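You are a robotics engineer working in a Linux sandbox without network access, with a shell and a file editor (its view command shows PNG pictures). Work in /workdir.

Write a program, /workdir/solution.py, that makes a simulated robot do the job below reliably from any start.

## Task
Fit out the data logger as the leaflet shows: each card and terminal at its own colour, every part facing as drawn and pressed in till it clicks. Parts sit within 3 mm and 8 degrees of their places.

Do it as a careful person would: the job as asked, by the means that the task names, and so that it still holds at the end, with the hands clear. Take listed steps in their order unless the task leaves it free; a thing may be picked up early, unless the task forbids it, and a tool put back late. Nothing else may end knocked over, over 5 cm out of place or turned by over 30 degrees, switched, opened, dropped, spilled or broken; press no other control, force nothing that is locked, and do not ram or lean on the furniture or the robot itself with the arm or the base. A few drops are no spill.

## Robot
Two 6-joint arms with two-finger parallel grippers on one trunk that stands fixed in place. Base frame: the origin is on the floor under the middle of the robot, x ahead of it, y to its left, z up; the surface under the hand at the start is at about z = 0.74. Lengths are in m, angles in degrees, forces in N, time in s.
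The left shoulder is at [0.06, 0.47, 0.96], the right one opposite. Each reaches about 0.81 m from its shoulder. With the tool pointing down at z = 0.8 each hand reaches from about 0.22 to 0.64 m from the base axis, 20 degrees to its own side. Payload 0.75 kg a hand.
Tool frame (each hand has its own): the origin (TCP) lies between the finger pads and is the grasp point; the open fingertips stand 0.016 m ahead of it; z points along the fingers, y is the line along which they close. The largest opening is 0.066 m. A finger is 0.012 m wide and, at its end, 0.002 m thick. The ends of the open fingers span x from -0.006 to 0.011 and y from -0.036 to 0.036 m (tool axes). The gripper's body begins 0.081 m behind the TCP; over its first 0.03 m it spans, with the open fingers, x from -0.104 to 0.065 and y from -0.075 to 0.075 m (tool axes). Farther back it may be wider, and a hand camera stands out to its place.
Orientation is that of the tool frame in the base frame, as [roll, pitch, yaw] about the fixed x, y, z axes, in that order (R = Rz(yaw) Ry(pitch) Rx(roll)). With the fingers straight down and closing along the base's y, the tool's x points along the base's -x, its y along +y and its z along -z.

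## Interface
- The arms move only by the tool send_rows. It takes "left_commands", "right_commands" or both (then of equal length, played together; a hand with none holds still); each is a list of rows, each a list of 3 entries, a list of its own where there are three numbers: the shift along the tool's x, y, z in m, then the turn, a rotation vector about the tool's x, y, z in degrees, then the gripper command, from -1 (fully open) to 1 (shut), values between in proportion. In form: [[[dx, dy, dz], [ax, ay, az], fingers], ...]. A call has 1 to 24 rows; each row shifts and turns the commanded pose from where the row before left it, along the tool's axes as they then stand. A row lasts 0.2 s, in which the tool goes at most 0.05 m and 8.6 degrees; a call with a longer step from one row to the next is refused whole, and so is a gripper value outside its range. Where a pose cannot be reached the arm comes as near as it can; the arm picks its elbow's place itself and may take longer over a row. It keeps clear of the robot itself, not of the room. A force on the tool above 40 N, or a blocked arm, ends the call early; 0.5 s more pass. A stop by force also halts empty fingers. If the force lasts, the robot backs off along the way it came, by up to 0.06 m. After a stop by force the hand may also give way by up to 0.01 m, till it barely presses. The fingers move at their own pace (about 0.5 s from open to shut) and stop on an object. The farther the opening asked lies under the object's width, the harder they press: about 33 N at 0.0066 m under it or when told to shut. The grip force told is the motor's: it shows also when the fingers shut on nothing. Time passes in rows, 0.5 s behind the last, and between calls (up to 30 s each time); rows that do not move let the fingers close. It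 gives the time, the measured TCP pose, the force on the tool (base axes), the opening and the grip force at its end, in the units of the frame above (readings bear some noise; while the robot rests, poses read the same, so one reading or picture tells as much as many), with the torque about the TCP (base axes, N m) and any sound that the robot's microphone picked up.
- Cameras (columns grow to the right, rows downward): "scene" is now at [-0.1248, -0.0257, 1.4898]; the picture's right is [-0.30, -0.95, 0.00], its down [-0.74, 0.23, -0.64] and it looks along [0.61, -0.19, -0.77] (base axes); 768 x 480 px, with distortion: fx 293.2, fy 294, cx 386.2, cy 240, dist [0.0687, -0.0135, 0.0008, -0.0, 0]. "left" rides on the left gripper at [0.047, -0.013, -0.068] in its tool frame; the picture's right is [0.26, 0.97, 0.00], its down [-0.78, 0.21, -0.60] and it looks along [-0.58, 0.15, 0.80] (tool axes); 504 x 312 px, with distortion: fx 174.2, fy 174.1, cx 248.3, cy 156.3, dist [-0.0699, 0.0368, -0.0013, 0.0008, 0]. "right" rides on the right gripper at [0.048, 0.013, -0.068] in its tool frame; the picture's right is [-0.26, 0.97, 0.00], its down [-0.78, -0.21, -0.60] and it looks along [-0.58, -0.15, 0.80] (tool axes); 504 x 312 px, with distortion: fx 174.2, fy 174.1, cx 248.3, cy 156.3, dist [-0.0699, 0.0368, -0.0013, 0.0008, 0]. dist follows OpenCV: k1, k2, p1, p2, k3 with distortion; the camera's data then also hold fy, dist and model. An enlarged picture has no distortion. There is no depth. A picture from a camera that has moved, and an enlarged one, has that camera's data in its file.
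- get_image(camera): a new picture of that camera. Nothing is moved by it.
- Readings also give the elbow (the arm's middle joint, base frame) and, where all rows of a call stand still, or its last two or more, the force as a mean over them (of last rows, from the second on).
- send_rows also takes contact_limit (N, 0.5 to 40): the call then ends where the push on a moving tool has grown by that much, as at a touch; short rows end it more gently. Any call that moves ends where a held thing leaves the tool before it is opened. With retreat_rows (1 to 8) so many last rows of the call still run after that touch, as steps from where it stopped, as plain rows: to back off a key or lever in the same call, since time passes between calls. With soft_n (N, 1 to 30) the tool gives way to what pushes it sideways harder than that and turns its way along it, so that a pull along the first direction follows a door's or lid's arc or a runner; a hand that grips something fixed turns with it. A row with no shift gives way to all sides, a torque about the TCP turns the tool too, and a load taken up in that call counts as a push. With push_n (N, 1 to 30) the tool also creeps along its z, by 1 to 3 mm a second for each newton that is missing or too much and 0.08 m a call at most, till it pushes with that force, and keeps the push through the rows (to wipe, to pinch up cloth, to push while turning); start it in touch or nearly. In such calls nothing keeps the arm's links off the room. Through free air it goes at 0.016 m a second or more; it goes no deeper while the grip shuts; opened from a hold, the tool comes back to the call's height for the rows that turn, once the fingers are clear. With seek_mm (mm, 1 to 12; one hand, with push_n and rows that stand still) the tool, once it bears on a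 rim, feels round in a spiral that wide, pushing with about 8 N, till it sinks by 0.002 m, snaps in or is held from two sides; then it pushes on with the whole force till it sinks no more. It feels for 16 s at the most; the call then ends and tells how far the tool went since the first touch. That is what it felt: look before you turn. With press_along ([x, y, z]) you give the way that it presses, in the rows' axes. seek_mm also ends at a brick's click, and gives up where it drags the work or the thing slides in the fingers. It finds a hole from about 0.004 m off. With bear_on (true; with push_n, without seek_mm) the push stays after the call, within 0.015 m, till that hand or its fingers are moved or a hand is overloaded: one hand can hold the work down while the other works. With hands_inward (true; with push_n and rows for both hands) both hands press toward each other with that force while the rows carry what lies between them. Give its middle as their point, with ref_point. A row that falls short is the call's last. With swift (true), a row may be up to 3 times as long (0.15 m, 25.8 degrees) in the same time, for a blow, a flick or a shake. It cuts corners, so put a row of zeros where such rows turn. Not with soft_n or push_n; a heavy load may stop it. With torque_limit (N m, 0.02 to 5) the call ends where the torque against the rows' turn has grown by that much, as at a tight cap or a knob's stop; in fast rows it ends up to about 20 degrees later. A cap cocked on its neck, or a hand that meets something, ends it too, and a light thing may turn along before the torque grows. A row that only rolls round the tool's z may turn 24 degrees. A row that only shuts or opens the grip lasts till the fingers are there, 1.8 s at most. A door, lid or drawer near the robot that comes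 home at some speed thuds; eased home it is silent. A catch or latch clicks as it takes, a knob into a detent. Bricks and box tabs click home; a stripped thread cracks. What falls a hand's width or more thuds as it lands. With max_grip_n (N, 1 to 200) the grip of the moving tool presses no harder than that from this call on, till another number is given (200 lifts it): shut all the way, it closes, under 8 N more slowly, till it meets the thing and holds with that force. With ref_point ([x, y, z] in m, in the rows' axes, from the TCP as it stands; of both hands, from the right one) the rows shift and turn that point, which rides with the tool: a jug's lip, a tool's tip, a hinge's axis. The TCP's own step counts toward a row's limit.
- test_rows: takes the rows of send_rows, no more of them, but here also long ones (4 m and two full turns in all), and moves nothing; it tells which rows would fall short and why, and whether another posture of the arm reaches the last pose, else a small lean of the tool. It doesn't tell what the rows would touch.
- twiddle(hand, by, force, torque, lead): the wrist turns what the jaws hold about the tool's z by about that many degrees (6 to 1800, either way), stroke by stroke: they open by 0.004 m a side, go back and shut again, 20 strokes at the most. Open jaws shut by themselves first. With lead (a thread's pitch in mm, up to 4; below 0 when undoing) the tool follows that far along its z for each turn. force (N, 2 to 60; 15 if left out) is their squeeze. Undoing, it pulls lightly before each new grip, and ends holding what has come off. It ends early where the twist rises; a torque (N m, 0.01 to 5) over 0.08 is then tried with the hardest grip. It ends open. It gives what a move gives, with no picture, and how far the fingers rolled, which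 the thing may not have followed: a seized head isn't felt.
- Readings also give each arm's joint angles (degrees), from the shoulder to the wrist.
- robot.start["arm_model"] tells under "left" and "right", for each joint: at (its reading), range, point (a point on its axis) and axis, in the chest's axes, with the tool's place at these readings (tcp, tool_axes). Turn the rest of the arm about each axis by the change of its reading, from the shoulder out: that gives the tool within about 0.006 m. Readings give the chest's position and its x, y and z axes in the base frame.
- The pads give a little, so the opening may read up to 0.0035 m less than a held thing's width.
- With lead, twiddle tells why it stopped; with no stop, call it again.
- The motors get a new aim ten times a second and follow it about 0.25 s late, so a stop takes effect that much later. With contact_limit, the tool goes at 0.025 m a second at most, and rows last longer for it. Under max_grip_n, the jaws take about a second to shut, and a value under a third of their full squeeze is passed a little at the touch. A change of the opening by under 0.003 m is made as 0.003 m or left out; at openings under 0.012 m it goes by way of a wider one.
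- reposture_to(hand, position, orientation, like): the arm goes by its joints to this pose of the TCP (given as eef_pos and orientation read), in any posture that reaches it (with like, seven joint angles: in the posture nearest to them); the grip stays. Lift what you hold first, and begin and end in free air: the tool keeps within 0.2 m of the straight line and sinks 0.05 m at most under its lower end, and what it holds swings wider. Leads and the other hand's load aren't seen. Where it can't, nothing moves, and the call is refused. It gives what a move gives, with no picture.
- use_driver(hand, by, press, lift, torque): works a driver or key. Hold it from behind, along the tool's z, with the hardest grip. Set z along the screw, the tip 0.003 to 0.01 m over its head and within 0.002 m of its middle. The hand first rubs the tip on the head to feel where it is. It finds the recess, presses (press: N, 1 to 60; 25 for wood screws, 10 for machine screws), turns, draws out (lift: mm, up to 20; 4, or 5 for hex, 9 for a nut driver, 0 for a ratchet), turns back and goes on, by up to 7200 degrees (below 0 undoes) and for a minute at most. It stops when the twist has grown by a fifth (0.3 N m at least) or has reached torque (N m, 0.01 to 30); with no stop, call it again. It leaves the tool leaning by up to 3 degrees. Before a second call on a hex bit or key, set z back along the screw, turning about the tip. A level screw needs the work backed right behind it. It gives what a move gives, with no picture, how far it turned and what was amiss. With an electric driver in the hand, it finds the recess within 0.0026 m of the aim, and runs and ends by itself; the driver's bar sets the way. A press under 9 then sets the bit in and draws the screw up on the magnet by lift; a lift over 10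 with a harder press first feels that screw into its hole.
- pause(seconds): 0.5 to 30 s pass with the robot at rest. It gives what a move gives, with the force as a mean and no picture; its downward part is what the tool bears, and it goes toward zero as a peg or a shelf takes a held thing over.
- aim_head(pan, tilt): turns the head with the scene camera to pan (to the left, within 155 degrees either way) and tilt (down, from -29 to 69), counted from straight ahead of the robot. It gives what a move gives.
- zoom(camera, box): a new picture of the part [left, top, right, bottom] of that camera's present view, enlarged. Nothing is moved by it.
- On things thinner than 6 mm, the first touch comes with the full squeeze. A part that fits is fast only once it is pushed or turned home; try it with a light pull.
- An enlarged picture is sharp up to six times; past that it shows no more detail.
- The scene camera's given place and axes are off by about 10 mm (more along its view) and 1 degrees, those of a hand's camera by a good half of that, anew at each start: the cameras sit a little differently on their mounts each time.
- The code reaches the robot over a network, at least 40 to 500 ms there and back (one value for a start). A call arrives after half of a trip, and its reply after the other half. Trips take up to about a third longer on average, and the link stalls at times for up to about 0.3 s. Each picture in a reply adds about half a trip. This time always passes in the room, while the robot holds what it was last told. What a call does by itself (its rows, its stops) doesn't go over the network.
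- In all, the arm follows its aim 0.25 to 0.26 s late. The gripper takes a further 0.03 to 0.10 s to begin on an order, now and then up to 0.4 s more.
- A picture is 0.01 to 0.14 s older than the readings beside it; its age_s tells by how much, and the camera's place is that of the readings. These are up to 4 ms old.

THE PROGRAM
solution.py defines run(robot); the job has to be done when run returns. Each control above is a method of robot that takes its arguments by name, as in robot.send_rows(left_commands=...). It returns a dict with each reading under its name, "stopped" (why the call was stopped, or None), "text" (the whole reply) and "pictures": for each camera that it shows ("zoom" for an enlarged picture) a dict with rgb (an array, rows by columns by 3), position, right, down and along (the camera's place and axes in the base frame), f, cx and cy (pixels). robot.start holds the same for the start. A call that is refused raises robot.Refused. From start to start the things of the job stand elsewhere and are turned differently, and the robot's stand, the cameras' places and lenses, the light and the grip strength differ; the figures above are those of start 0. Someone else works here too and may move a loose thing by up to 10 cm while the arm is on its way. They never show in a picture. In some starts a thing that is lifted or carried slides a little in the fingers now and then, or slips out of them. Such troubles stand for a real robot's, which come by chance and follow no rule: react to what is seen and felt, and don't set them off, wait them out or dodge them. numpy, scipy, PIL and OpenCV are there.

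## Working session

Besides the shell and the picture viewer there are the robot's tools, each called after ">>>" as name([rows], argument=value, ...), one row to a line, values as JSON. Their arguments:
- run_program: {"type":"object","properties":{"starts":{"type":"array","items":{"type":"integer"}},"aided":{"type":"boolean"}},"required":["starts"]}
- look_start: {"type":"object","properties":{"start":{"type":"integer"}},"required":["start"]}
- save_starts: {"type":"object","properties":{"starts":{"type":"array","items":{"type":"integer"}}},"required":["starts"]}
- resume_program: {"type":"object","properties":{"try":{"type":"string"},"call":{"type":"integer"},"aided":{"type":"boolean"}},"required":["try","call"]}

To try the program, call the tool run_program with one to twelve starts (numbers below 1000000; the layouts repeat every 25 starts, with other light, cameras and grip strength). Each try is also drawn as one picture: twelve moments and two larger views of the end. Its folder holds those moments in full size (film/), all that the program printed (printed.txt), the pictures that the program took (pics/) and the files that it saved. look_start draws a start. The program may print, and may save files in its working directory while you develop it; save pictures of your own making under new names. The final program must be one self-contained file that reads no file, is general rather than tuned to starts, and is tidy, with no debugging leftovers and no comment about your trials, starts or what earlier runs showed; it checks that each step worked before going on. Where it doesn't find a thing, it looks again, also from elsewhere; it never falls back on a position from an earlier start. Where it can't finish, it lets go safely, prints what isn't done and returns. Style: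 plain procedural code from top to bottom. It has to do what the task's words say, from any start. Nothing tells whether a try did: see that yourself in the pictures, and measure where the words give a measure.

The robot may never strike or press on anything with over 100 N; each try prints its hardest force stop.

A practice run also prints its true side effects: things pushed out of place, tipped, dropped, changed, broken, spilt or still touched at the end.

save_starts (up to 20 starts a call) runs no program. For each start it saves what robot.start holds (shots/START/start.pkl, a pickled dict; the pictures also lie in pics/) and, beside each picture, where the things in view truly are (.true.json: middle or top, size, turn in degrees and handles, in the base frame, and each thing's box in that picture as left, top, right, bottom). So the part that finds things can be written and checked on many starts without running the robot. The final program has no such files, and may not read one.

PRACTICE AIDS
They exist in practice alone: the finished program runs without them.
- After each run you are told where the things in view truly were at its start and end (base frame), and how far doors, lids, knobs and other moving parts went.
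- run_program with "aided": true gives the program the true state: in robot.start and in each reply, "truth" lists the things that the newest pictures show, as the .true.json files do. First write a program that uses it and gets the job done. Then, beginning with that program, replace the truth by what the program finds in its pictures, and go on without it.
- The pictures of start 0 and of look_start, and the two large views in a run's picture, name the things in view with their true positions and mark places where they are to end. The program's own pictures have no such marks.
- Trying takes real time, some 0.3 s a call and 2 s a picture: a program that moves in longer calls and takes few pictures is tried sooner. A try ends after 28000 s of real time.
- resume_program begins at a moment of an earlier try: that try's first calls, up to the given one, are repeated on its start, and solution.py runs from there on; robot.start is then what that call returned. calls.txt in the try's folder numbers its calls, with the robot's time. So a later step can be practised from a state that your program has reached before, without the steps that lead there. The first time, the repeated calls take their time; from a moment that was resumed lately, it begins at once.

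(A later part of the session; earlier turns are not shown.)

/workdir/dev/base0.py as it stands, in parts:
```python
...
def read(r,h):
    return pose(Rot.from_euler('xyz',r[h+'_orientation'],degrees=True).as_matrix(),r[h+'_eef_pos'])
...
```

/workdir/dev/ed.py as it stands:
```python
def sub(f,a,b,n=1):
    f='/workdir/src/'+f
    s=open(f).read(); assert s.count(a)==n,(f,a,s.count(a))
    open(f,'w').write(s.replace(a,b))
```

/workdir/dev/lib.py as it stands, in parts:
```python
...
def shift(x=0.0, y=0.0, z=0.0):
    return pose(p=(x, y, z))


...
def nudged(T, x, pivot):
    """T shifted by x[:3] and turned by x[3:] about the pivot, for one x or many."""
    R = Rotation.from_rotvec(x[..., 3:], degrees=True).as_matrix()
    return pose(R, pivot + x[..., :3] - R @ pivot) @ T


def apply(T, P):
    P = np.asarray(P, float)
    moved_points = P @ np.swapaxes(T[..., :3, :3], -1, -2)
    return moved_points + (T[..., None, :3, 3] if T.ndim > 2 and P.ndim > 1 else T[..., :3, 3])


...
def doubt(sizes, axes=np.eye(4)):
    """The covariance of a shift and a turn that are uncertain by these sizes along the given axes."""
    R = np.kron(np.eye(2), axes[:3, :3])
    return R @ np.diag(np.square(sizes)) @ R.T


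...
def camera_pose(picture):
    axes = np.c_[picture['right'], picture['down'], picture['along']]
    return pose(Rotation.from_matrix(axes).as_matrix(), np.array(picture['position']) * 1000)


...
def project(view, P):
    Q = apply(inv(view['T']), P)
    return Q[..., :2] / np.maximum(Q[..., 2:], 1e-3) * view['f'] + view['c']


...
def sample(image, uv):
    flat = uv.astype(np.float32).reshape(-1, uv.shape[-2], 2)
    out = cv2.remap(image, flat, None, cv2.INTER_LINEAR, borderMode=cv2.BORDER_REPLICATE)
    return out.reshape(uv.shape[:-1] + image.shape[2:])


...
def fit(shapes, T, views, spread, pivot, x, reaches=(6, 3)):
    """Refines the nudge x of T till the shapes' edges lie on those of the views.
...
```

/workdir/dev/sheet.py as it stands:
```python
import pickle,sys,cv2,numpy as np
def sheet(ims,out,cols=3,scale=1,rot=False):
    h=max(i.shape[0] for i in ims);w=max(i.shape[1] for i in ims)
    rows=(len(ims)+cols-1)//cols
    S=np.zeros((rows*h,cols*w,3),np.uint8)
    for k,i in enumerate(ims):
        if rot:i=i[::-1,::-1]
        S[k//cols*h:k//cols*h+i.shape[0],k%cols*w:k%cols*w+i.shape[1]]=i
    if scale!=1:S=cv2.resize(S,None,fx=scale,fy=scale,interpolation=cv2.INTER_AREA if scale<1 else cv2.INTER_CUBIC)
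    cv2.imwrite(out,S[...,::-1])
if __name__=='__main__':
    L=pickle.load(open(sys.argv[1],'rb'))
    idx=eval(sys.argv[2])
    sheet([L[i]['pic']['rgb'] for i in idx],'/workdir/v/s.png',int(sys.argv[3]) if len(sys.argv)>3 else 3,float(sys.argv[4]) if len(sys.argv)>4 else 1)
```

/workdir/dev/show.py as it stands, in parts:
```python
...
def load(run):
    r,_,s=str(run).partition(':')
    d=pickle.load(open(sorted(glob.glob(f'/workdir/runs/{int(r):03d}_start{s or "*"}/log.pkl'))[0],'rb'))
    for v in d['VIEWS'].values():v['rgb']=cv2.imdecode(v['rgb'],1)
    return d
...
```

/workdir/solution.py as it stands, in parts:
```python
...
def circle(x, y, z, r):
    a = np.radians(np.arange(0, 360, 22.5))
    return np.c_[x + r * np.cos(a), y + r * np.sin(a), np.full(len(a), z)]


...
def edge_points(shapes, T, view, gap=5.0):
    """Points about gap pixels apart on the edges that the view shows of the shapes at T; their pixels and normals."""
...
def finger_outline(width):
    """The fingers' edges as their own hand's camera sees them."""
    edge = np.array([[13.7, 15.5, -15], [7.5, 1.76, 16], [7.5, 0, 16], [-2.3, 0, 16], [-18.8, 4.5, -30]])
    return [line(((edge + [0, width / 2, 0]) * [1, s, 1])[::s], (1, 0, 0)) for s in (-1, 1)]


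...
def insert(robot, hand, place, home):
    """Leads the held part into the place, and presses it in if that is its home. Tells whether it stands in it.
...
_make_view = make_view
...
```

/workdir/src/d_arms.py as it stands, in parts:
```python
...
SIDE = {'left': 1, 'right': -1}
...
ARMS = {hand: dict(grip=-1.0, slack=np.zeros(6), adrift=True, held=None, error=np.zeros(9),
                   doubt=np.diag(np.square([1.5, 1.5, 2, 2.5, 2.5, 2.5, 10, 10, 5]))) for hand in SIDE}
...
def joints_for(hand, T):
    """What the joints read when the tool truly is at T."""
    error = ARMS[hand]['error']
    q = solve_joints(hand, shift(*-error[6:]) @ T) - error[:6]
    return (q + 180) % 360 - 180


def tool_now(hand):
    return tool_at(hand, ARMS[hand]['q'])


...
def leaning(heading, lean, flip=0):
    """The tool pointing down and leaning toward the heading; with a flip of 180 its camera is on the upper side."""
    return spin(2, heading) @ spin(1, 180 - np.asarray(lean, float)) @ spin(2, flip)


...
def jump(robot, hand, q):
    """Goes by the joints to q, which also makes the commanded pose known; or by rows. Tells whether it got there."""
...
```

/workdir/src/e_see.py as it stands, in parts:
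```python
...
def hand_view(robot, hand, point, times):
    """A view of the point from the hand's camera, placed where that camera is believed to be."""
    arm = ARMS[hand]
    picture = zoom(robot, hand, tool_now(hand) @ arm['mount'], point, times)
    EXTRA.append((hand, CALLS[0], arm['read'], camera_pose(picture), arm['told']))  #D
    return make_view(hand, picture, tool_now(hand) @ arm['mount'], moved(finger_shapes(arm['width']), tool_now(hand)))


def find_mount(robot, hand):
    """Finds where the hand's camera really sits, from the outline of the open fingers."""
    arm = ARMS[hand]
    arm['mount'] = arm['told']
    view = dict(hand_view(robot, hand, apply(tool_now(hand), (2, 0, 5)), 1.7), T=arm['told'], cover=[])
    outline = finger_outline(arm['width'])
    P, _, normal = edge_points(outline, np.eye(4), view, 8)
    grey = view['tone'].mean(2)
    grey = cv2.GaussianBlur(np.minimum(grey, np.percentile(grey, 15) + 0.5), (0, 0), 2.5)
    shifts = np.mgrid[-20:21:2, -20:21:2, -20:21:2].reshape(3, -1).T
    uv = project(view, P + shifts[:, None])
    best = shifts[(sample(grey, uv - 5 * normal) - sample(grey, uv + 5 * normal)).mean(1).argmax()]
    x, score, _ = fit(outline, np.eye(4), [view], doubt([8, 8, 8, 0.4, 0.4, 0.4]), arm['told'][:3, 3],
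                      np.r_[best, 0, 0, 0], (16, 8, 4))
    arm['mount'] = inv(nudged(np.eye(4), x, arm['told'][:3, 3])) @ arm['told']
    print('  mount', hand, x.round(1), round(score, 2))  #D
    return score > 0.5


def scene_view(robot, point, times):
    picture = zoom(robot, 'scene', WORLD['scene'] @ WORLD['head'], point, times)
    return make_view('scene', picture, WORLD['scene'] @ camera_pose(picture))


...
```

```bash
cd /workdir; grep -n "" runs/029_start13/printed.txt | sed -n 40,190p | cut -c1-210
```

```text
40: [100]  bearings left [ 4.2 -0.4  0.6 -0.4 -0.2 -1.3] 0.49 prior [3.7 3.5 4.6 0.9 1.  0.9]
41: [101]  seen [-2.2 -0.3  3.2 -0.   0.8  0.2] [0.67] 0.72
42:    sink [ 0.5 14.7] [ 0.3 -0.4 14.7] [-0.1 -0.6  0.4] [-0.4  0.1  2.7] [-0.1 -0.3 -0.5  0.5 -0.2 -0.8]
43:    sink [1.2 5. ] [-1.1 -0.4  5. ] [0.3 0.  0. ] [-1.3  0.7  2.1] [-0.2 -0.3 -0.6  0.3 -0.3 -0.4]
44:    sink [ 1.6 -0.9] [-1.4  0.7 -0.9] [0.4 0.3 0.2] [-2.4  1.3  2.4] [-0.3 -0.5 -0.6 -0.2 -0.6 -0.1]
45:    sink [ 0.3 -1.7] [-0.2  0.3 -1.7] [-0.   0.6 -0.2] [-1.4  0.1  1.4] [-0.1 -0.5 -0.5 -0.5  0.   0.2]
46:    sink [ 0.5 11.6] [ 0.2  0.4 11.6] [-0.1  0.5 -0.1] [-1.5  1.8  1.2] [ 0.1 -0.3 -0.5 -0.8  0.2  0.5]
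47:    sink [0.6 7.5] [0.  0.6 7.5] [-0.1  0.6 -0.1] [-2.4  2.9  2.9] [ 0.1 -0.2 -0.5 -1.1  0.4  0.8]
48:    sink [2.  6.1] [ 1.8 -0.9  6.1] [-0.4 -0.3 -0.4] [-0.6  0.   1.9] [ 0.2 -0.2 -0.6  0.5  0.3 -0.6]
49:    sink [0.8 2.1] [ 0.7 -0.4  2.1] [-0.  -0.  -0.3] [-0.5  0.5  1.7] [ 0.2 -0.2 -0.5  0.2  0.3 -0.2]
50:    sink [0.  0.1] [0.  0.  0.1] [ 0.2  0.1 -0.3] [-0.9  0.7  2.4] [ 0.2 -0.2 -0.6  0.4  0.4 -0.2]
51:  at grip [0.  0.  0.1] [ 0.2  0.1 -0.3]
52:  gripped 13.0 of 14
53:    slide 0.0 [-0.4  0.4  2.8] [0.2 0.3 0.1] [ 0.9 -2.2 -3.4]
54:    slide 0 [0.  0.3 6.1] [-0.1  0.2  0.2] [ 2.2 -2.2 -4.2]
55:    slide 0 [0.3 0.4 8.2] [-0.2  0.2  0.2] [ 2.7 -2.8 -6.6]
56:    slide 0.2 [ 0.1  0.3 10.7] [-0.2  0.2  0.3] [ 2.5 -2.  -5. ]
57:    slide 0 [ 0.7 -0.1 17.1] [-0.6 -0.2  0.2] [ 4.1 -3.  -3.7]
58:    slide 0 [ 0.3  0.1 22.1] [-0.5 -0.   0.2] [ 3.  -2.7 -5. ]
59:    slide 0 [ 0.4 -0.2 28.4] [-0.6 -0.1  0.3] [ 3.5 -3.1 -3.4]
60:  slid 28.4 of 27.7 effort 0 [ 3.5 -3.1 -3.4] [ 0.4 -0.2]
61:  glid 15 [-0.6 -0.1 16. ] [-0.1  0.  -0.1] 102.0
62: [102]  held [-0.3  0.1 -0.3 -0.3 -0.   0.2] 0.21
63: [103] [104]  held [-0.7  2.8  0.6  0.5  0.2  1.3] 0.44
64: [105] [106]  held [-0.5  2.6 -0.3  0.4 -0.7  1.5] 0.49
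65:  travel left [ 57.  58.  45. -58.  55. -97.] lift [ -5.   0. -11.   0.] short 0.0
66: [107]  bearings left [ 1.  -2.5  0.2  0.1 -0.  -0.1] 0.46 prior [3.8 3.1 4.7 0.8 0.8 0.7]
67: [108]  held [-0.  -0.   0.1 -0.4 -0.1 -0.2] 0.42
68: [109] [110]  held [-0.6  1.1  2.1 -1.3  2.8 -4.7] 0.48
69: [111] [112]  held [-0.3  0.2  1.  -0.6  0.8 -1. ] 0.5
70:  misfit [ 4.1 48.2] [-4.4 -2.4  1.8]
71:    sink [1.8 9.7] [-0.5 -1.5 10.8] [-2.3 -1.5  0.4] [-6.9  9.1 -0.2] [-0.1 -0.1 -1.7 -0.   0.5 -0.3]
72:    sink [1.1 3.8] [ 0.3 -0.9  4.7] [-1.3 -1.2  0.2] [-2.8  5.4  0.5] [-0.2 -0.1 -1.4  0.2  0.3 -0.6]
73:    sink [1.2 0.2] [-0.8 -0.8  0.4] [-0.5 -0.2 -0.2] [-3.3  6.6  0.8] [-0.2 -0.5 -0.7 -0.5 -0.1  0.4]
74:    sink [1.  0.2] [-0.5 -0.8  0.4] [-0.6 -0.3 -0. ] [-2.4  3.9  1.1] [-0.2 -0.2 -1.1 -0.2  0.1 -0.3]
75:    sink [ 0.7 -0.9] [-0.4 -0.6 -0.7] [-0.5 -0.3 -0. ] [-4.3  6.   0.6] [-0.3 -0.1 -1.6  0.   0.4 -0.8]
76: [113]  bearings left [-0.4 -0.4  1.1  0.  -0.1  0.2] 0.45 prior [1.2 1.3 1.5 0.5 0.5 0.4]
77: [114]  held [-0.1  0.1  0.  -0.1 -0.   0. ] 0.48
78: [115] [116]  held [-0.3  0.3  1.   0.3  1.6 -0.1] 0.46
79: [117] [118]  held [ 0.3 -0.1 -0.9  0.5  3.1 -0.4] 0.5
80:  misfit [ 0.6 27.7] [-0.6 -0.3 -0.3]
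81:    sink [0.9 1.4] [ 0.5 -0.4  1.4] [-0.1  0.1 -0.6] [-6.6 10.6  1.6] [-0.1 -0.2 -1.4 -0.3  0.6 -0. ]
82:    sink [2.  0.9] [1.3 1.4 0.9] [ 0.1  0.1 -0.1] [-5.5  8.8  1.2] [ 0.  -0.4 -1.  -0.4  0.3  0.3]
83:    sink [3.1 0.1] [1.8 2.4 0.1] [0.3 0.1 0.3] [-6.3  9.4  1.1] [ 0.1 -0.7 -0.3 -0.5 -0.3  0.5]
84:    sink [ 2.6 -0.3] [ 1.8  1.9 -0.2] [0.2 0.1 0.2] [-3.2  2.9  0.8] [ 0.2 -0.8 -0.3 -0.5 -0.3  0.6]
85:    sink [ 1.3 -0.4] [-0.7 -1.  -0.4] [0.1 0.1 0.1] [-3.4  4.2  1.1] [ 0.1 -0.9  0.  -0.6 -0.5  0.7]
86:    sink [ 1.6 -0.4] [-0.6 -1.3 -0.4] [-0.2  0.   0.3] [ 1.  -1.4 -0.2] [-0.1 -0.7 -0.1 -0.5 -0.3  0.2]
87:    sink [ 1.7 -1.1] [-0.5 -1.5 -1.1] [-0.2  0.   0.1] [ 1.  -2.5  1. ] [-0.1 -0.7 -0.3 -0.4  0.  -0.1]
88:    sink [ 1.2 -1.5] [-0.4 -1.1 -1.5] [-0.1 -0.   0. ] [ 1.8 -3.4  1. ] [-0.2 -0.7 -0.5 -0.3  0.1 -0.3]
89:    sink [ 0.6 -2.3] [-0.3 -0.4 -2.3] [ 0.1 -0.   0.1] [ 0.1 -0.3  1.3] [-0.2 -0.7 -0.6 -0.2  0.2 -0.4]
90:    feel [0.5 7.8] [-0.2 -0.3  7.8] [ 0.1 -0.   0.2] [0.3 0.3 1.3] [-0.2 -0.7 -0.4 -0.2 -0.2 -0.4]
91:    feel [0.8 4.8] [-0.1  0.8  5. ] [ 0.4  0.2 -0. ] [-5.2  9.   1.5] [-0.2 -0.7 -0.5 -0.3 -0.1  0. ]
92:    feel [0.5 4.8] [0.2 0.4 4.9] [0.1 0.2 0.2] [-2.6  2.6  0.8] [-0.1 -0.5 -0.4 -0.4 -0.3  0.1]
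93:    feel [0.6 4.7] [0.6 0.  4.8] [-0.   0.1  0.3] [-0.4  0.3  2.1] [-0.  -0.4 -0.3 -0.5 -0.3  0. ]
94:    feel [0.7 4.7] [ 0.7 -0.   4.7] [ 0.1 -0.   0.1] [-3.3  3.   3.8] [-0.  -0.2 -0.5 -0.3 -0.2  0. ]
95:    feel [1.5 3.7] [ 0.9 -1.1  3.8] [-0.2 -0.2  0.2] [ 1.4 -1.1  2.4] [-0.  -0.2 -0.5 -0.1 -0.1 -0.5]
96:    feel [1.6 3.4] [ 0.8 -1.3  3.7] [ 0.  -0.3  0. ] [-3.5  4.5  4.7] [-0.2 -0.2 -0.4  0.2  0.  -0.5]
97:    feel [1.5 3.5] [ 0.5 -1.3  3.7] [ 0.3 -0.3 -0.2] [-2.3  2.8  5.3] [-0.2 -0.1 -0.6  0.4  0.3 -0.3]
98:    feel [1.5 3.5] [ 0.6 -1.3  3.7] [ 0.3 -0.3 -0.2] [-1.2  0.6  5.1] [-0.3 -0.2 -0.3  0.5  0.4 -0.2]
99:    feel [1.3 3.5] [ 0.6 -1.1  3.7] [ 0.2 -0.3 -0.1] [ 5.3 -8.4  6.6] [-0.3 -0.1 -0.6  0.8  0.7 -0.3]
100:    feel [1.  3.8] [ 0.4 -0.7  3.8] [ 0.  -0.   0.2] [-3.2  5.1  4.9] [-0.2 -0.2 -0.2  0.6  0.4 -0.3]
101:    feel [1.  3.8] [ 0.4 -0.8  3.8] [-0.  -0.   0.2] [-3.4  4.6  5.4] [-0.3 -0.1 -0.4  0.7  0.5 -0.5]
102:    feel [0.8 3.6] [-0.  -0.8  3.7] [0.1 0.2 0.1] [ 0.4 -1.9  4.6] [-0.3 -0.2 -0.2  0.5  0.5 -0.3]
103:    feel [0.8 3.6] [-0.  -0.8  3.7] [0.1 0.2 0.1] [ 0.7 -1.3  4.7] [-0.3 -0.2 -0.2  0.5  0.7 -0.3]
104:    feel [0.8 3.6] [-0.1 -0.6  3.7] [0.1 0.2 0.2] [ 5.3 -8.7  5.5] [-0.2 -0.2 -0.1  0.5  0.9 -0.4]
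105:    feel [0.8 3.6] [-0.1 -0.6  3.7] [0.1 0.2 0.2] [ 0.7 -1.1  6.2] [-0.1 -0.2 -0.1  0.4  0.7 -0.3]
106:    feel [0.7 3.6] [-0.1 -0.6  3.7] [0.1 0.2 0.1] [-2.7  5.8  5.7] [-0.2  0.1 -0.4  0.3  0.7 -0.3]
107:    feel [0.7 3.6] [-0.2 -0.5  3.7] [0.1 0.2 0.2] [-0.3 -0.8  5. ] [-0.4  0.  -0.2  0.2  0.4 -0.3]
108:    feel [1.  3.7] [-1.   0.2  3.8] [0.4 0.3 0.4] [-3.5  5.5  3.6] [-0.5 -0.1  0.1  0.2  0.2 -0.2]
109:    feel [1.1 3.7] [-1.   0.3  3.8] [0.4 0.3 0.4] [-3.9  5.4  6.4] [-0.6  0.1  0.   0.2  0.1 -0.2]
110: [119]  bearings left [ 0.1  1.  -1.4  0.  -0.  -0.1] 0.46 prior [1.  1.1 1.5 0.4 0.4 0.3]
111: [120]  held [-0.  -0.  -0.  -0.2  0.2  0.2] 0.42
112: [121] [122]  held [-0.1  0.   0.5 -0.2  1.5  0.1] 0.44
113: [123] [124]  held [ 0.2 -0.2 -0.7 -0.1  3.5 -0.1] 0.46
114:  misfit [ 1.9 17. ] [ 0.2 -3.3  0.2]
115:    slide 0.0 [ 0.2 -0.8  5.4] [-0.6 -0.1  0.2] [ 4.7 -7.3 -2.9]
116:    slide 0 [ 0.5 -1.2 10.3] [-0.8 -0.3  0. ] [ 7.8 -9.9 -3.6]
117:  slid 10.3 of 7.3 effort 0 [ 7.8 -9.9 -3.6] [ 0.5 -1.2]
118:  glid 10 [-0.5 -0.   9. ] [ 0.2  0.2 -0.2] 39.0
119: [125]  bearings left [-0.3 -0.6 -0.5  0.  -0.  -0.1] 0.46 prior [0.7 0.8 1.  0.3 0.3 0.3]
120: [126]  held [ 0.1 -0.  -0.   0.2 -0.2 -0.1] 0.51
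121: [127]  held [ 0.2 -0.  -0.1  0.3  0.2 -0.2] 0.51
122: [128]  held [ 0.2 -0.  -0.1  0.3  0.2 -0.2] 0.51
123:  misfit [ 2.7 35. ] [-0.4 -3.2  0.2]
124:    sink [2.2 1.1] [-1.  -1.7  2.3] [-0.7 -1.7  0.2] [-6.5  7.8  0.4] [-0.2 -0.4 -1.1  0.   0.1 -0.4]
125:    sink [ 1.1 -1. ] [-0.5 -0.8 -0.5] [-0.3 -0.7 -0.2] [ 0.1 -0.6  0.8] [-0.2 -0.7 -0.6 -0.2 -0.1  0.1]
126:    sink [ 0.7 -1.2] [-0.2 -0.6 -0.7] [-0.3 -0.7 -0.1] [-3.   3.4  0.9] [-0.3 -0.6 -1.   0.2  0.1 -0.5]
127: [129]  bearings left [-0.7  0.1  0.  -0.  -0.2 -0.1] 0.46 prior [0.9 0.9 1.1 0.4 0.4 0.3]
128: [130]  held [-0.   0.  -0.   0.1 -0.1  0. ] 0.49
129: [131]  held [ 0.  -0.  -0.1  0.  -0.3  0. ] 0.49
130: [132]  held [-0.  -0.  -0.1  0.  -0.2  0. ] 0.48
131:  misfit [ 0.6 28.7] [-0.1 -0.7  0. ]
132:    sink [0.7 4.1] [0.6 0.3 4.3] [-0.1 -0.2 -0.1] [-4.9  8.   0.8] [-0.2 -0.5 -0.9 -0.  -0.  -0.1]
133:    sink [0.9 2.5] [0.5 0.7 2.6] [-0.1 -0.2  0.1] [-2.7  4.9  1. ] [-0.1 -0.3 -1.1  0.1 -0.1 -0.3]
134:    sink [ 0.5 -1.1] [ 0.3  0.3 -1. ] [-0.1 -0.1  0.1] [-5.9  9.   1.6] [-0.1 -0.6 -1.   0.2 -0.  -0.5]
135:    feel [1.3 8.6] [ 0.5 -1.   8.6] [-0.1 -0.  -0.4] [-6.2  8.6 -0.3] [-0.  -0.4 -1.  -0.   0.3 -0.1]
136:    feel [1.7 7.1] [-0.  -1.6  7.2] [-0.2  0.1 -0.3] [ 2.8 -4.7 -0.1] [-0.  -0.6 -0.6 -0.3  0.3  0.2]
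137:    feel [1.  4.7] [-0.9 -0.3  4.8] [0.1 0.1 0.1] [-2.8  5.8  1.5] [-0.1 -0.7 -0.5 -0.2  0.  -0. ]
138:    feel [1.  4.8] [-0.9 -0.4  4.8] [0.1 0.1 0.1] [-3.1  2.3  3.4] [-0.3 -0.4 -0.6 -0.3 -0.2  0.1]
139:    feel [1.  4.8] [-0.8 -0.6  4.8] [ 0.1 -0.   0. ] [-8.  10.5  4.6] [-0.3 -0.3 -0.6 -0.2 -0.3  0.1]
140:    feel [1.  4.7] [-0.7 -0.7  4.7] [ 0.1 -0.   0. ] [-7.7  9.6  4.2] [-0.4 -0.3 -0.4 -0.2 -0.4  0.2]
141:    feel [1.  4.7] [-0.4 -0.9  4.8] [ 0.1 -0.1  0. ] [-3.6  2.   5.1] [-0.5 -0.2 -0.4 -0.1 -0.5  0.2]
142:    feel [1.2 4.6] [-0.2 -1.1  4.7] [ 0.1 -0.2 -0.1] [-3.8  2.1  4.6] [-0.6 -0.2 -0.6  0.2 -0.3  0. ]
143:    feel [1.4 4.5] [-0.  -1.3  4.7] [ 0.  -0.2 -0.1] [-2.   0.5  5. ] [-0.6 -0.2 -0.7  0.3  0.  -0.1]
144:    feel [2.2 4.3] [ 0.6 -2.   4.5] [-0.2 -0.2 -0.3] [-4.4  5.   5.7] [-0.6 -0.2 -0.6  0.3  0.3 -0. ]
145:    feel [1.9 4.4] [ 0.5 -1.8  4.4] [-0.3 -0.1 -0. ] [ 1.4 -4.3  6.5] [-0.6 -0.3 -0.3  0.2  0.2 -0.1]
146:    feel [0.5 4.3] [0.3 0.1 4.3] [-0.2  0.   0.5] [-5.7  7.2  2.9] [-0.6 -0.2 -0.4  0.3  0.1 -0.6]
147:    feel [0.4 4.1] [ 0.3 -0.1  4.1] [ 0.1  0.1 -0.1] [-1.1 -2.   6.1] [-0.6 -0.1 -0.5  0.2  0.  -0.1]
148:    feel [0.5 4.1] [ 0.4 -0.1  4.1] [ 0.1  0.1 -0.1] [ 1.8 -3.9  6.3] [-0.5 -0.1 -0.4  0.2  0.4 -0. ]
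149:    feel [1.3 4. ] [0.7 0.9 4.1] [0.1 0.1 0.3] [-6.   7.4  4.9] [-0.4 -0.2 -0.1  0.2  0.2 -0. ]
150:    feel [1.8 3.8] [1.6 0.6 3.8] [0.1 0.1 0.1] [-0.6 -0.8  6. ] [-0.2 -0.3  0.1  0.   0.2  0.3]
151:    feel [1.8 3.8] [1.6 0.8 3.8] [0.1 0.1 0.2] [0.6 0.2 6.1] [-0.2 -0.2 -0.   0.  -0.   0.3]
152:    feel [1.9 3.8] [1.7 0.8 3.8] [0.1 0.1 0.1] [-1.4  2.4  5.1] [-0.2 -0.1 -0.3  0.1  0.1  0.2]
153:    feel [2.  3.8] [1.7 0.9 3.8] [-0.1  0.1  0.4] [-2.9  3.2  5.3] [-0.1 -0.1 -0.1  0.   0.4 -0. ]
154: [133]  bearings left [ 0.5  0.1  0.2  0.  -0.1 -0.1] 0.45 prior [0.9 1.  1.4 0.4 0.4 0.3]
155: [134]  held [ 0.2  0.1 -0.   0.3 -0.6 -0.1] 0.44
156: [135] [136]  held [ 0.   0.2  0.4  0.4 -2.1  0. ] 0.45
157: [137] [138]  held [-0.1  0.2  0.7  0.4 -1.7  0. ] 0.46
158:  misfit [ 1.3 15.9] [0.1 0.7 0.8]
159:    sink [ 1.6 16.2] [ 0.6  1.  16.3] [0.2 0.1 0.9] [ 0.6 -1.4  6.8] [-0.1  0.1 -0.1  0.2 -0.  -0.3]
160:  sunk to [ 1.6 15.9] [ 0.6 -1.4  6.8]
161:  glid 35 [-0.7 -0.  35.6] [-0.3 -0.   0. ] 34.0
162:  travel left [ -0. -16. 114.  -3.  83.   0.] lift [0. 0. 0. 0.] short 0.0
163:-- call 148 cpu 63
164: [139] [140]  scores memory card [0.1]
165:  scores memory card [0.1 0.1]
166:  scores memory card [0.11 0.15 0.06 0.22 0.15 0.3  0.27 0.27 0.27 0.   0.09 0.2  0.21 0.29]
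167:  scores memory card [0.17 0.22 0.2  0.31 0.38 0.26 0.22 0.2  0.27 0.31 0.19 0.16 0.08 0.17]
168:  travel right [30. 29. 68.  3. 85.  3.] lift [0. 0. 0. 0.] short 0.0
169: [204]  bearings right [ 2.4  0.8  0.8 -0.3  0.1  0.4] 0.59 prior [3.3 4.1 3.3 1.4 0.9 1.2]
170:  travel right [ -3. -16. 113.   3.  85.  -1.] lift [0. 0. 0. 0.] short 0.0
171:  travel right [42. 31. 78.  4. 52. -1.] lift [0. 0. 0. 0.] short 0.0
172: [205]  bearings right [-0.8  0.4  1.9 -0.1  0.3  0.1] 0.54 prior [3.  2.8 3.4 0.7 0.8 0.7]
173: [206]  scores memory card [0.08 0.11 0.25 0.12 0.11 0.09 0.18 0.04 0.23 0.11 0.06 0.2  0.24 0.2 ]
174:  scores memory card [0.29 0.41 0.31 0.14 0.23 0.3  0.29 0.23 0.19 0.11 0.15 0.22 0.1  0.18]
175:  found memory card 0.41 [536.4   9.9 792.9] [-129.  -42.   54.] False inf
176:  travel right [ -3. -16. 112.   3.  86.  -1.] lift [0. 0. 0. 0.] short 0.0
177:  plan memory card inf inf (0, 0) home
178:-- call 174 cpu 136
179: [264] [265]  scores memory card [0.16]
180:  scores memory card [0.09 0.09]
181:  scores memory card [0.11 0.11 0.27 0.16 0.3  0.23 0.25 0.2  0.   0.29 0.27 0.1  0.29 0.1 ]
182:  scores memory card [0.35 0.18 0.23 0.16 0.24 0.26 0.26 0.21 0.37 0.16 0.22 0.22 0.23 0.27]
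183:  travel right [30. 30. 66.  3. 86.  2.] lift [0. 0. 0. 0.] short 0.0
184: [329]  bearings right [ 0.9 -0.7 -1.4  0.1 -0.1  0. ] 0.6 prior [2.8 2.8 3.  0.7 0.7 0.7]
185:  travel right [ -4. -16. 112.   3.  86.  -1.] lift [0. 0. 0. 0.] short 0.0
186:  travel right [42. 31. 78.  4. 53. -1.] lift [0. 0. 0. 0.] short 0.0
187: [330]  bearings right [-1.4  1.   0.9 -0.1  0.2 -0. ] 0.54 prior [2.9 2.8 3.4 0.7 0.7 0.7]
188: [331]  scores memory card [0.12 0.17 0.1  0.13 0.12 0.14 0.21 0.19 0.18 0.15 0.18 0.27 0.08 0.26]
189:  scores memory card [0.19 0.32 0.33 0.24 0.18 0.23 0.29 0.26 0.24 0.21 0.07 0.17 0.16 0.19]
190:  travel right [ -3. -16. 112.   3.  86.  -1.] lift [0. 0. 0. 0.] short 0.0
```

```bash
cd /workdir; python3 dev/show.py 029:13 "[101,106,112,118,124,138]" 2 2>&1 | tail -5; cat dev/show.py | head -40
```

```text
import pickle,sys,glob,cv2,numpy as np
from sheet import sheet
def load(run):
    r,_,s=str(run).partition(':')
    d=pickle.load(open(sorted(glob.glob(f'/workdir/runs/{int(r):03d}_start{s or "*"}/log.pkl'))[0],'rb'))
    for v in d['VIEWS'].values():v['rgb']=cv2.imdecode(v['rgb'],1)
    return d
def tile(d,i,scale=1.0,first=False):
    l=d['LOG'][i];out=[]
    for v in l['views']:
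        im=d['VIEWS'][v['id']]['rgb'];s=scale*504/im.shape[1]*1.3
        im=cv2.resize(im,None,fx=s,fy=s,interpolation=cv2.INTER_CUBIC)
        for key,col in(('uv0',(0,255,255)),('uv',(255,0,255)))[0 if first else 1:]:
            for u,w in (v[key]+.5)*s-.5:cv2.circle(im,(int(u*16),int(w*16)),10,col,-1,cv2.LINE_AA,4)
        cv2.putText(im,f"{i} {l['by']} {l['r']['score']:.2f}",(4,16),0,.5,(255,255,0),1,cv2.LINE_AA);out.append(im)
    return out
if __name__=='__main__':
    d=load(sys.argv[1]);idx=eval(sys.argv[2]);cols=int(sys.argv[3]) if len(sys.argv)>3 else 3
    sheet(sum((tile(d,i,float(sys.argv[4]) if len(sys.argv)>4 else 1,len(sys.argv)>5) for i in idx),[]),'/workdir/v/s.png',cols)
```

View /workdir/v/s.png

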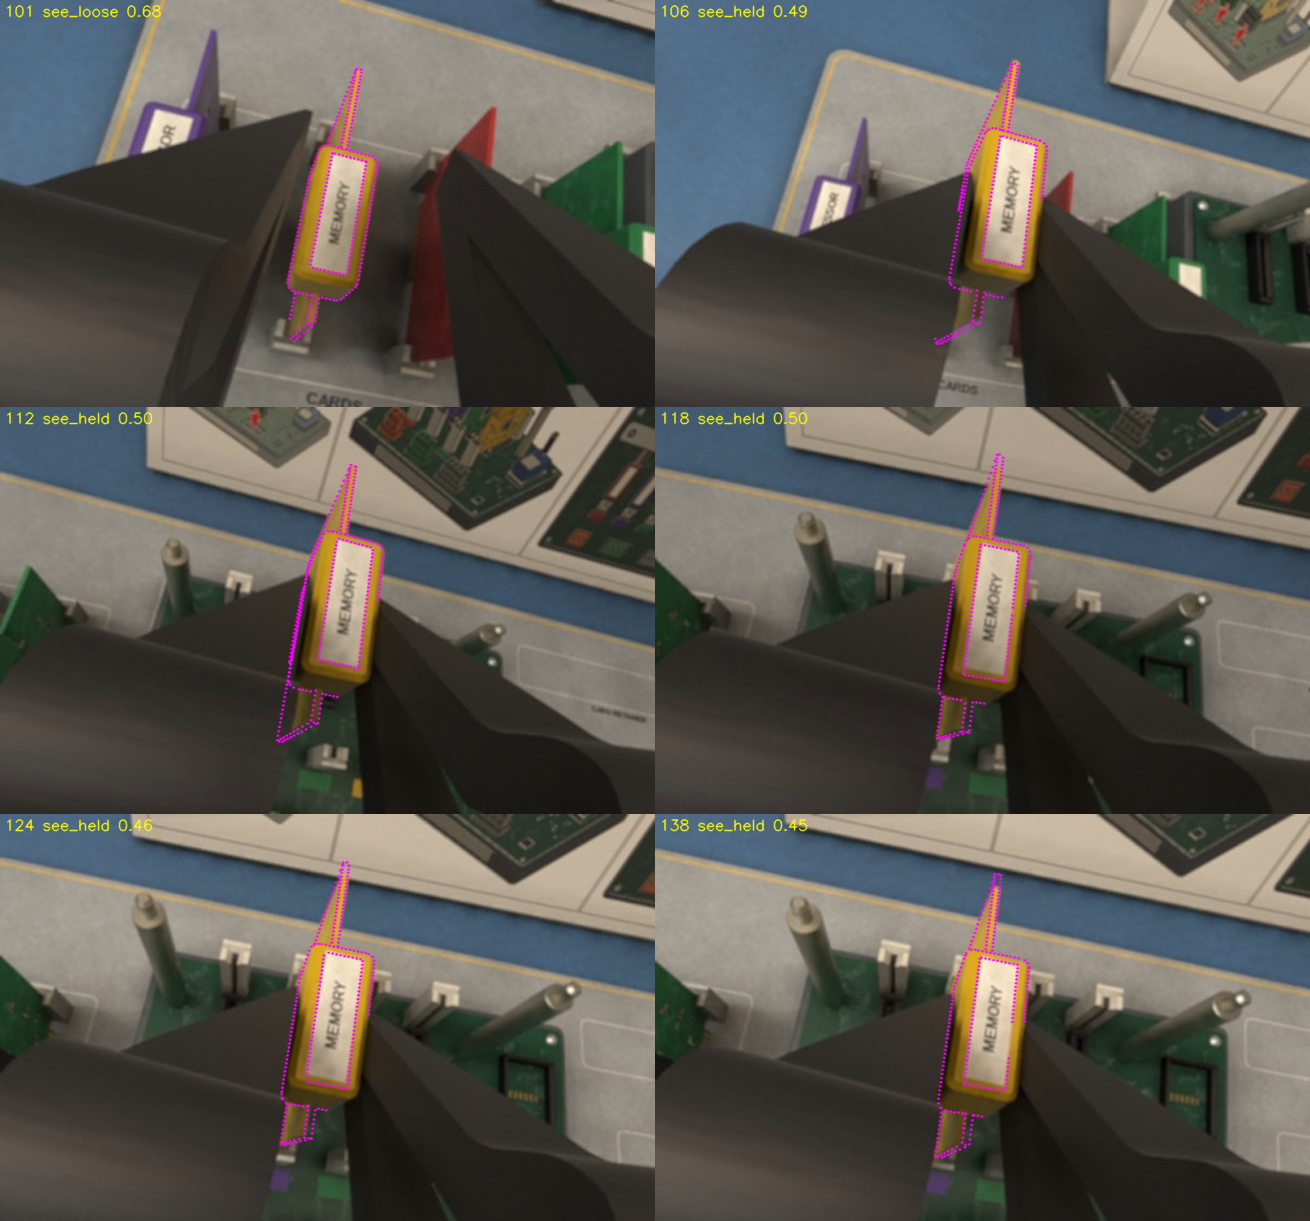

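```bash
cd /workdir; grep -h "mount" runs/02[5-9]_start*/printed.txt | awk '{print}' | paste - - | head -60; cat > dev/mt.py <<'E'
import sys,pickle,cv2,numpy as np
sys.path.insert(0,'/workdir/dev');sys.path.insert(0,'/workdir')
from show import load
from sheet import sheet
import solution as S
tiles=[]
for run in sys.argv[1:]:
    d=load(run)
    for i in (0,1):
        v=d['VIEWS'][i];hand=v['camera']
        told=[e for e in d['EXTRA'] if e[0]==hand][0][4]
        mount=[w['mount'] for w in d['VIEWS'].values() if w['camera']==hand][-1]
        im=cv2.resize(v['rgb'],None,fx=1.5,fy=1.5,interpolation=cv2.INTER_CUBIC)
        im=(255*(im/255.)**0.6).astype(np.uint8)
        for T,col in((told,(0,255,255)),(mount,(255,0,255))):
            view=S._make_view(hand,v,T)
            uv=S.edge_points(S.finger_outline(v['width']),np.eye(4),view,8)[1]
            for u,w in (uv+.5)*1.5-.5:cv2.circle(im,(int(u*16),int(w*16)),16,col,-1,cv2.LINE_AA,4)
        tiles.append(im)
sheet(tiles,'/workdir/v/s.png',2)
E
python3 dev/mt.py 029:13 029:12
```

```text
  mount left [-3.9  5.7 10.8 -0.2  0.1  0.2] 0.93	  mount right [-0.9  8.4 -9.2 -0.1  0.  -0. ] 0.93
  mount left [-1.4  1.5 -0.1  0.3  0.4 -0.3] 0.9	  mount right [ 0.6  4.4 -2.9 -0.  -0.2 -0.3] 0.93
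  mount left [ 2.3 -2.2 -3.9  0.6 -0.2  0.1] 0.89	  mount right [ 5.2  0.9 -1.1  0.2  0.2 -0.8] 0.91
  mount left [-2.3  0.1 -1.2  0.2 -0.1 -0.2] 0.92	  mount right [-1.9  0.2 -2.1 -0.4  0.1 -0.1] 0.89
  mount left [-1.4  1.5 -0.1  0.3  0.4 -0.3] 0.9	  mount right [ 0.6  4.4 -2.9 -0.  -0.2 -0.3] 0.93
  mount left [7.2 4.4 6.4 0.4 0.1 0. ] 0.91	  mount right [-10.6   2.1   7.5   0.3  -0.3  -0.3] 0.88
  mount left [ 2.3 -2.2 -3.9  0.6 -0.2  0.1] 0.89	  mount right [ 5.1  0.9 -1.1  0.2  0.2 -0.8] 0.91
  mount left [-8.1 -4.4  6.7  0.6 -0.1 -0.3] 0.89	  mount right [ 3.6  5.3 -0.6 -0.2 -0.3  0.3] 0.92
  mount left [-2.3  0.1 -1.1  0.2 -0.1 -0.2] 0.92	  mount right [-1.9  0.2 -2.1 -0.4  0.2 -0.1] 0.89
  mount left [-0.8  4.7  2.9 -0.1 -0.2  0.3] 0.92	  mount right [ 3.8  0.6  3.1  0.3  0.2 -0.7] 0.91
  mount left [7.2 4.4 6.4 0.4 0.1 0. ] 0.91	  mount right [-10.6   2.1   7.5   0.3  -0.3  -0.3] 0.88
  mount left [ 2.3 -2.2 -3.9  0.6 -0.2  0.1] 0.89	  mount right [ 5.1  0.9 -1.1  0.2  0.2 -0.8] 0.91
  mount left [-1.6 -5.2 -0.1  0.3  0.3 -0.2] 0.92	  mount right [-0.4  0.2 -1.4 -0.4  0.2 -0.1] 0.88
  mount left [-8.1 -4.5  6.7  0.6 -0.1 -0.3] 0.89	  mount right [ 3.6  5.3 -0.6 -0.1 -0.3  0.3] 0.91
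  mount left [-0.3  2.5  6.   0.3 -0.1  0.4] 0.89	  mount right [ 2.5 -1.9 -2.5  0.1 -0.  -0.2] 0.91
  mount left [-0.8  4.7  2.9 -0.1 -0.2  0.3] 0.92	  mount right [ 3.8  0.6  3.1  0.3  0.2 -0.7] 0.91
  mount left [-3.9  5.7 10.8 -0.2  0.1  0.2] 0.93	  mount right [-0.9  8.4 -9.2 -0.1  0.  -0. ] 0.93
  mount left [-1.4  1.5 -0.1  0.3  0.4 -0.3] 0.9	  mount right [ 0.6  4.4 -2.9 -0.  -0.2 -0.3] 0.93
  mount left [-5.9  0.3  8.9  0.2  0.3  0.3] 0.89	  mount right [ 5.8  0.7 -6.5  0.3  0.4  0.4] 0.89
  mount left [ 0.7 -0.5 -1.   0.3  0.4 -0.4] 0.91	  mount right [ 4.7  1.2 -2.3 -0.  -0.2 -0.4] 0.9
  mount left [7.2 4.4 6.4 0.4 0.1 0. ] 0.91	  mount right [-10.6   2.1   7.5   0.3  -0.3  -0.3] 0.88
  mount left [-8.1 -4.5  6.7  0.6 -0.1 -0.3] 0.89	  mount right [ 3.6  5.3 -0.6 -0.2 -0.3  0.3] 0.92
  mount left [-2.3  0.1 -1.1  0.2 -0.1 -0.2] 0.92	  mount right [-1.9  0.2 -2.1 -0.4  0.1 -0.1] 0.89
  mount left [-1.7 -0.7  0.7  0.   0.2  0.4] 0.91	  mount right [-4.2  4.1  0.8 -0.5 -0.1  0. ] 0.9
  mount left [ 0.7  3.3  1.1  0.1 -0.4  0.3] 0.91	  mount right [-1.7 -5.8  5.3  0.1 -0.1 -0.4] 0.91
  mount left [ 2.5  1.2 -1.8 -0.3 -0.2 -0.6] 0.74	  mount right [ 3.3  4.7 -3.4 -0.3  0.2  0.2] 0.9
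  mount left [-7.4  1.4  8.9  0.4 -0.1 -0.4] 0.92	  mount right [ 7.6 -1.7 -0.6 -0.5  0.1 -0.1] 0.89
  mount left [ 4.7 -3.   1.2 -0.2  0.2  0.4] 0.92	  mount right [ 4.7 -2.9 -0.3 -0.2  0.3 -0.1] 0.9
  mount left [ 0.5  7.1 -0.3  0.   0.1 -0.2] 0.93	  mount right [ 3.5 -1.2 -7.8 -0.  -0.1 -0.1] 0.94
  mount left [ 4.7  0.2  6.4 -0.  -0.1  0.4] 0.92	  mount right [-0.4  4.3 -0.  -0.1 -0.2 -0.1] 0.91
  mount left [ 3.4  8.8 -3.2 -0.2  0.2  0.1] 0.91	  mount right [ 5.7 -2.3 -9.9 -0.6 -0.  -0.1] 0.88
```

View /workdir/v/s.png

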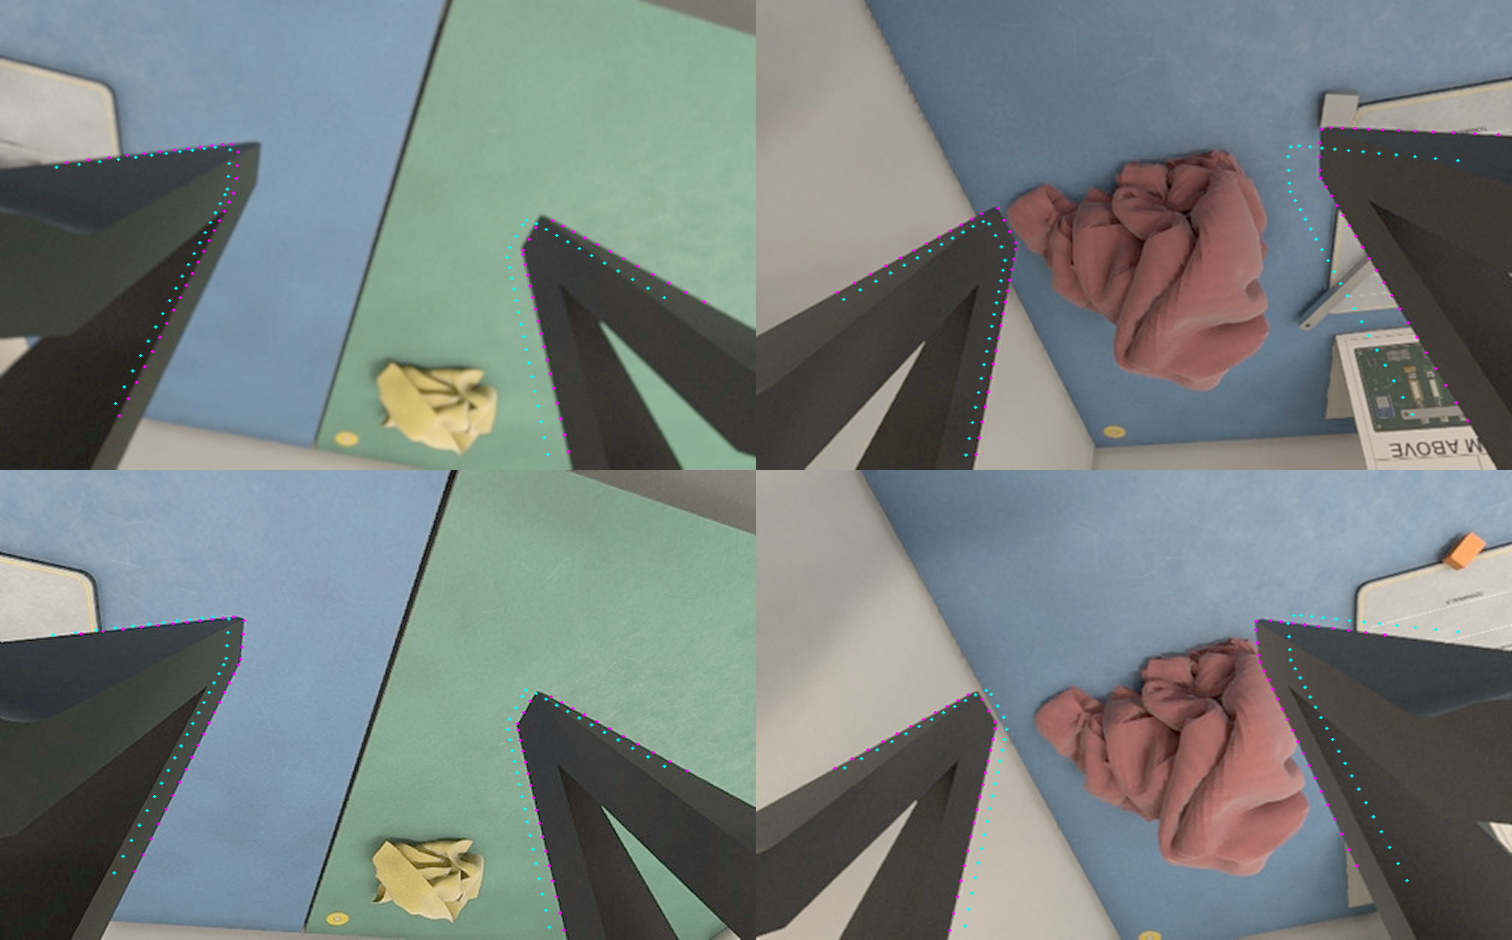

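```bash
cd /workdir; ls shots | tr '\n' ' '; ls shots/0 shots/0/pics 2>/dev/null; cat src/build.sh; python3 - <<'E'
import pickle
d=pickle.load(open('/workdir/shots/0/start.pkl','rb'))
print(d.keys()); print({k:(v if k!='rgb' else v.shape) for k,v in d['pictures']['left'].items()})
E
```

```text
0 1 10 11 2 3 4 5 6 7 8 9 shots/0:
pics
start.pkl

shots/0/pics:
000_left.json
000_left.png
000_left.true.json
000_right.json
000_right.png
000_right.true.json
000_scene.json
000_scene.png
000_scene.true.json
#!/bin/bash
# build.sh [job file]: dev build;  build.sh final: tidy build;  build.sh resume RUNDIR CALL
cd /workdir/src
cat [a-f]_*.py > ../dev/lib.py
if [ "$1" = final ]; then cat [a-g]_*.py | grep -v '#D$' > ../solution.py
elif [ "$1" = resume ]; then cat [a-g]_*.py dbg.py > ../solution.py
python3 -c "
import pickle,base64
print('RESUME =',repr(($3,base64.b64encode(pickle.load(open('/workdir/runs/$2/log.pkl','rb'))['MARKS'][$3]).decode())))" >> ../solution.py
else cat [a-f]_*.py ${1:-g_job.py} dbg.py > ../solution.py; fi
python3 -c "import ast;ast.parse(open('/workdir/solution.py').read())"
python3 ../dev/undef.py
dict_keys(['stopped', 'text', 't', 'left_eef_pos', 'left_orientation', 'left_force', 'left_torque', 'left_gripper_width', 'left_grasp_force', 'left_joint angles', 'left_elbow', 'right_eef_pos', 'right_orientation', 'right_force', 'right_torque', 'right_gripper_width', 'right_grasp_force', 'right_joint angles', 'right_elbow', 'chest position', 'chest axes', 'head pan, tilt', 'pictures', 'arm_model'])
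{'position': array([0.3175, 0.6523, 1.0253]), 'right': array([-0.2577,  0.9662, -0.0068]), 'down': array([0.79  , 0.2147, 0.5743]), 'along': array([ 0.5563,  0.1426, -0.8187]), 'f': 174.2, 'cx': 248.3, 'cy': 156.3, 'fy': 174.1, 'dist': array([-0.0699,  0.0368, -0.0013,  0.0008,  0.    ]), 'model': 'radial', 'age_s': 0.141, 'rgb': (312, 504, 3)}
```

>>> save_starts(starts=[100,101,102,103,104,105,106,107,108,109,110,111,112,113,114,115,116,117,118,13])

```text
shots/100: start.pkl, pics/000_scene.true.json, pics/000_right.true.json, pics/000_left.true.json
shots/101: start.pkl, pics/000_scene.true.json, pics/000_right.true.json, pics/000_left.true.json
shots/102: start.pkl, pics/000_scene.true.json, pics/000_right.true.json, pics/000_left.true.json
shots/103: start.pkl, pics/000_scene.true.json, pics/000_right.true.json, pics/000_left.true.json
shots/104: start.pkl, pics/000_scene.true.json, pics/000_right.true.json, pics/000_left.true.json
shots/105: start.pkl, pics/000_scene.true.json, pics/000_right.true.json, pics/000_left.true.json
shots/106: start.pkl, pics/000_scene.true.json, pics/000_right.true.json, pics/000_left.true.json
shots/107: start.pkl, pics/000_scene.true.json, pics/000_right.true.json, pics/000_left.true.json
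shots/108: start.pkl, pics/000_scene.true.json, pics/000_right.true.json, pics/000_left.true.json
shots/109: start.pkl, pics/000_scene.true.json, pics/000_right.true.json, pics/000_left.true.json
shots/110: start.pkl, pics/000_scene.true.json, pics/000_right.true.json, pics/000_left.true.json
shots/111: start.pkl, pics/000_scene.true.json, pics/000_right.true.json, pics/000_left.true.json
shots/112: start.pkl, pics/000_scene.true.json, pics/000_right.true.json, pics/000_left.true.json
shots/113: start.pkl, pics/000_scene.true.json, pics/000_right.true.json, pics/000_left.true.json
shots/114: start.pkl, pics/000_scene.true.json, pics/000_right.true.json, pics/000_left.true.json
shots/115: start.pkl, pics/000_scene.true.json, pics/000_right.true.json, pics/000_left.true.json
shots/116: start.pkl, pics/000_scene.true.json, pics/000_right.true.json, pics/000_left.true.json
shots/117: start.pkl, pics/000_scene.true.json, pics/000_right.true.json, pics/000_left.true.json
shots/118: start.pkl, pics/000_scene.true.json, pics/000_right.true.json, pics/000_left.true.json
shots/13: start.pkl, pics/000_scene.true.json, pics/000_right.true.json, pics/000_left.true.json
```

```bash
cd /workdir/src; PYTHONPATH=../dev python3 - <<'E'
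from ed import sub
s=open('e_see.py').read()
a=s.index('def find_mount'); b=s.index('def scene_view')
new='''def fit_mount(view, width):
    """Where the view was truly taken from, by the dark outline of the open fingers; after the score of that fit."""
    outline, eye, results = finger_outline(width), view['T'][:3, 3], []
    P, _, normal = edge_points(outline, np.eye(4), view, 8)
    shifts = np.mgrid[-20:21:2, -20:21:2, -20:21:2].reshape(3, -1).T
    uv, grey = project(view, P + shifts[:, None]), view['tone'].mean(2)
    for brighter in (0.3, 0.5, 0.8, 1.2):
        dark = cv2.GaussianBlur(np.minimum(grey, np.percentile(grey, 15) + brighter), (0, 0), 2.5)
        best = shifts[(sample(dark, uv - 5 * normal) - sample(dark, uv + 5 * normal)).mean(1).argmax()]
        for reaches in ((16, 8, 4), (8, 4)):
            x, score, _ = fit(outline, np.eye(4), [view], doubt([8, 8, 8, 0.4, 0.4, 0.4]), eye, np.r_[best, 0, 0, 0], reaches)
            results.append((score, inv(nudged(np.eye(4), x, eye)) @ view['T']))
    print('  mount', view['camera'], (max(results, key=first_of)[1] - view['T'])[:3, 3].round(1), np.round([r[0] for r in results], 2))  #D
    return max(results, key=first_of)


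def find_mount(robot, hand):
    """Finds where the hand's camera really sits. If the fingers do not stand out, it tries another background."""
    arm, results = ARMS[hand], []
    arm['mount'] = arm['told'] = inv(arm['read']) @ camera_pose(robot.start['pictures'][hand])
    for roll in (0, -60, 60):
        jump(robot, hand, joints_for(hand, shift(310, 480 * SIDE[hand], 1030) @ leaning(0, 0, roll)))
        view = hand_view(robot, hand, apply(tool_now(hand), (2, 0, 5)), 1.7)
        results.append(fit_mount(dict(view, T=arm['mount'], cover=[]), arm['width']))
        if results[-1][0] > 0.85:
            break
    arm['mount'] = max(results, key=first_of)[1]


'''
open('e_see.py','w').write(s[:a]+new+s[b:])
E
grep -n "told" *.py | grep -v "^t[0-9]"
```

```text
e_see.py:24:    EXTRA.append((hand, CALLS[0], arm['read'], camera_pose(picture), arm['told']))  #D
e_see.py:47:    arm['mount'] = arm['told'] = inv(arm['read']) @ camera_pose(robot.start['pictures'][hand])
g_job.py:8:        arm['told'] = inv(arm['read']) @ camera_pose(robot.start['pictures'][hand])
```

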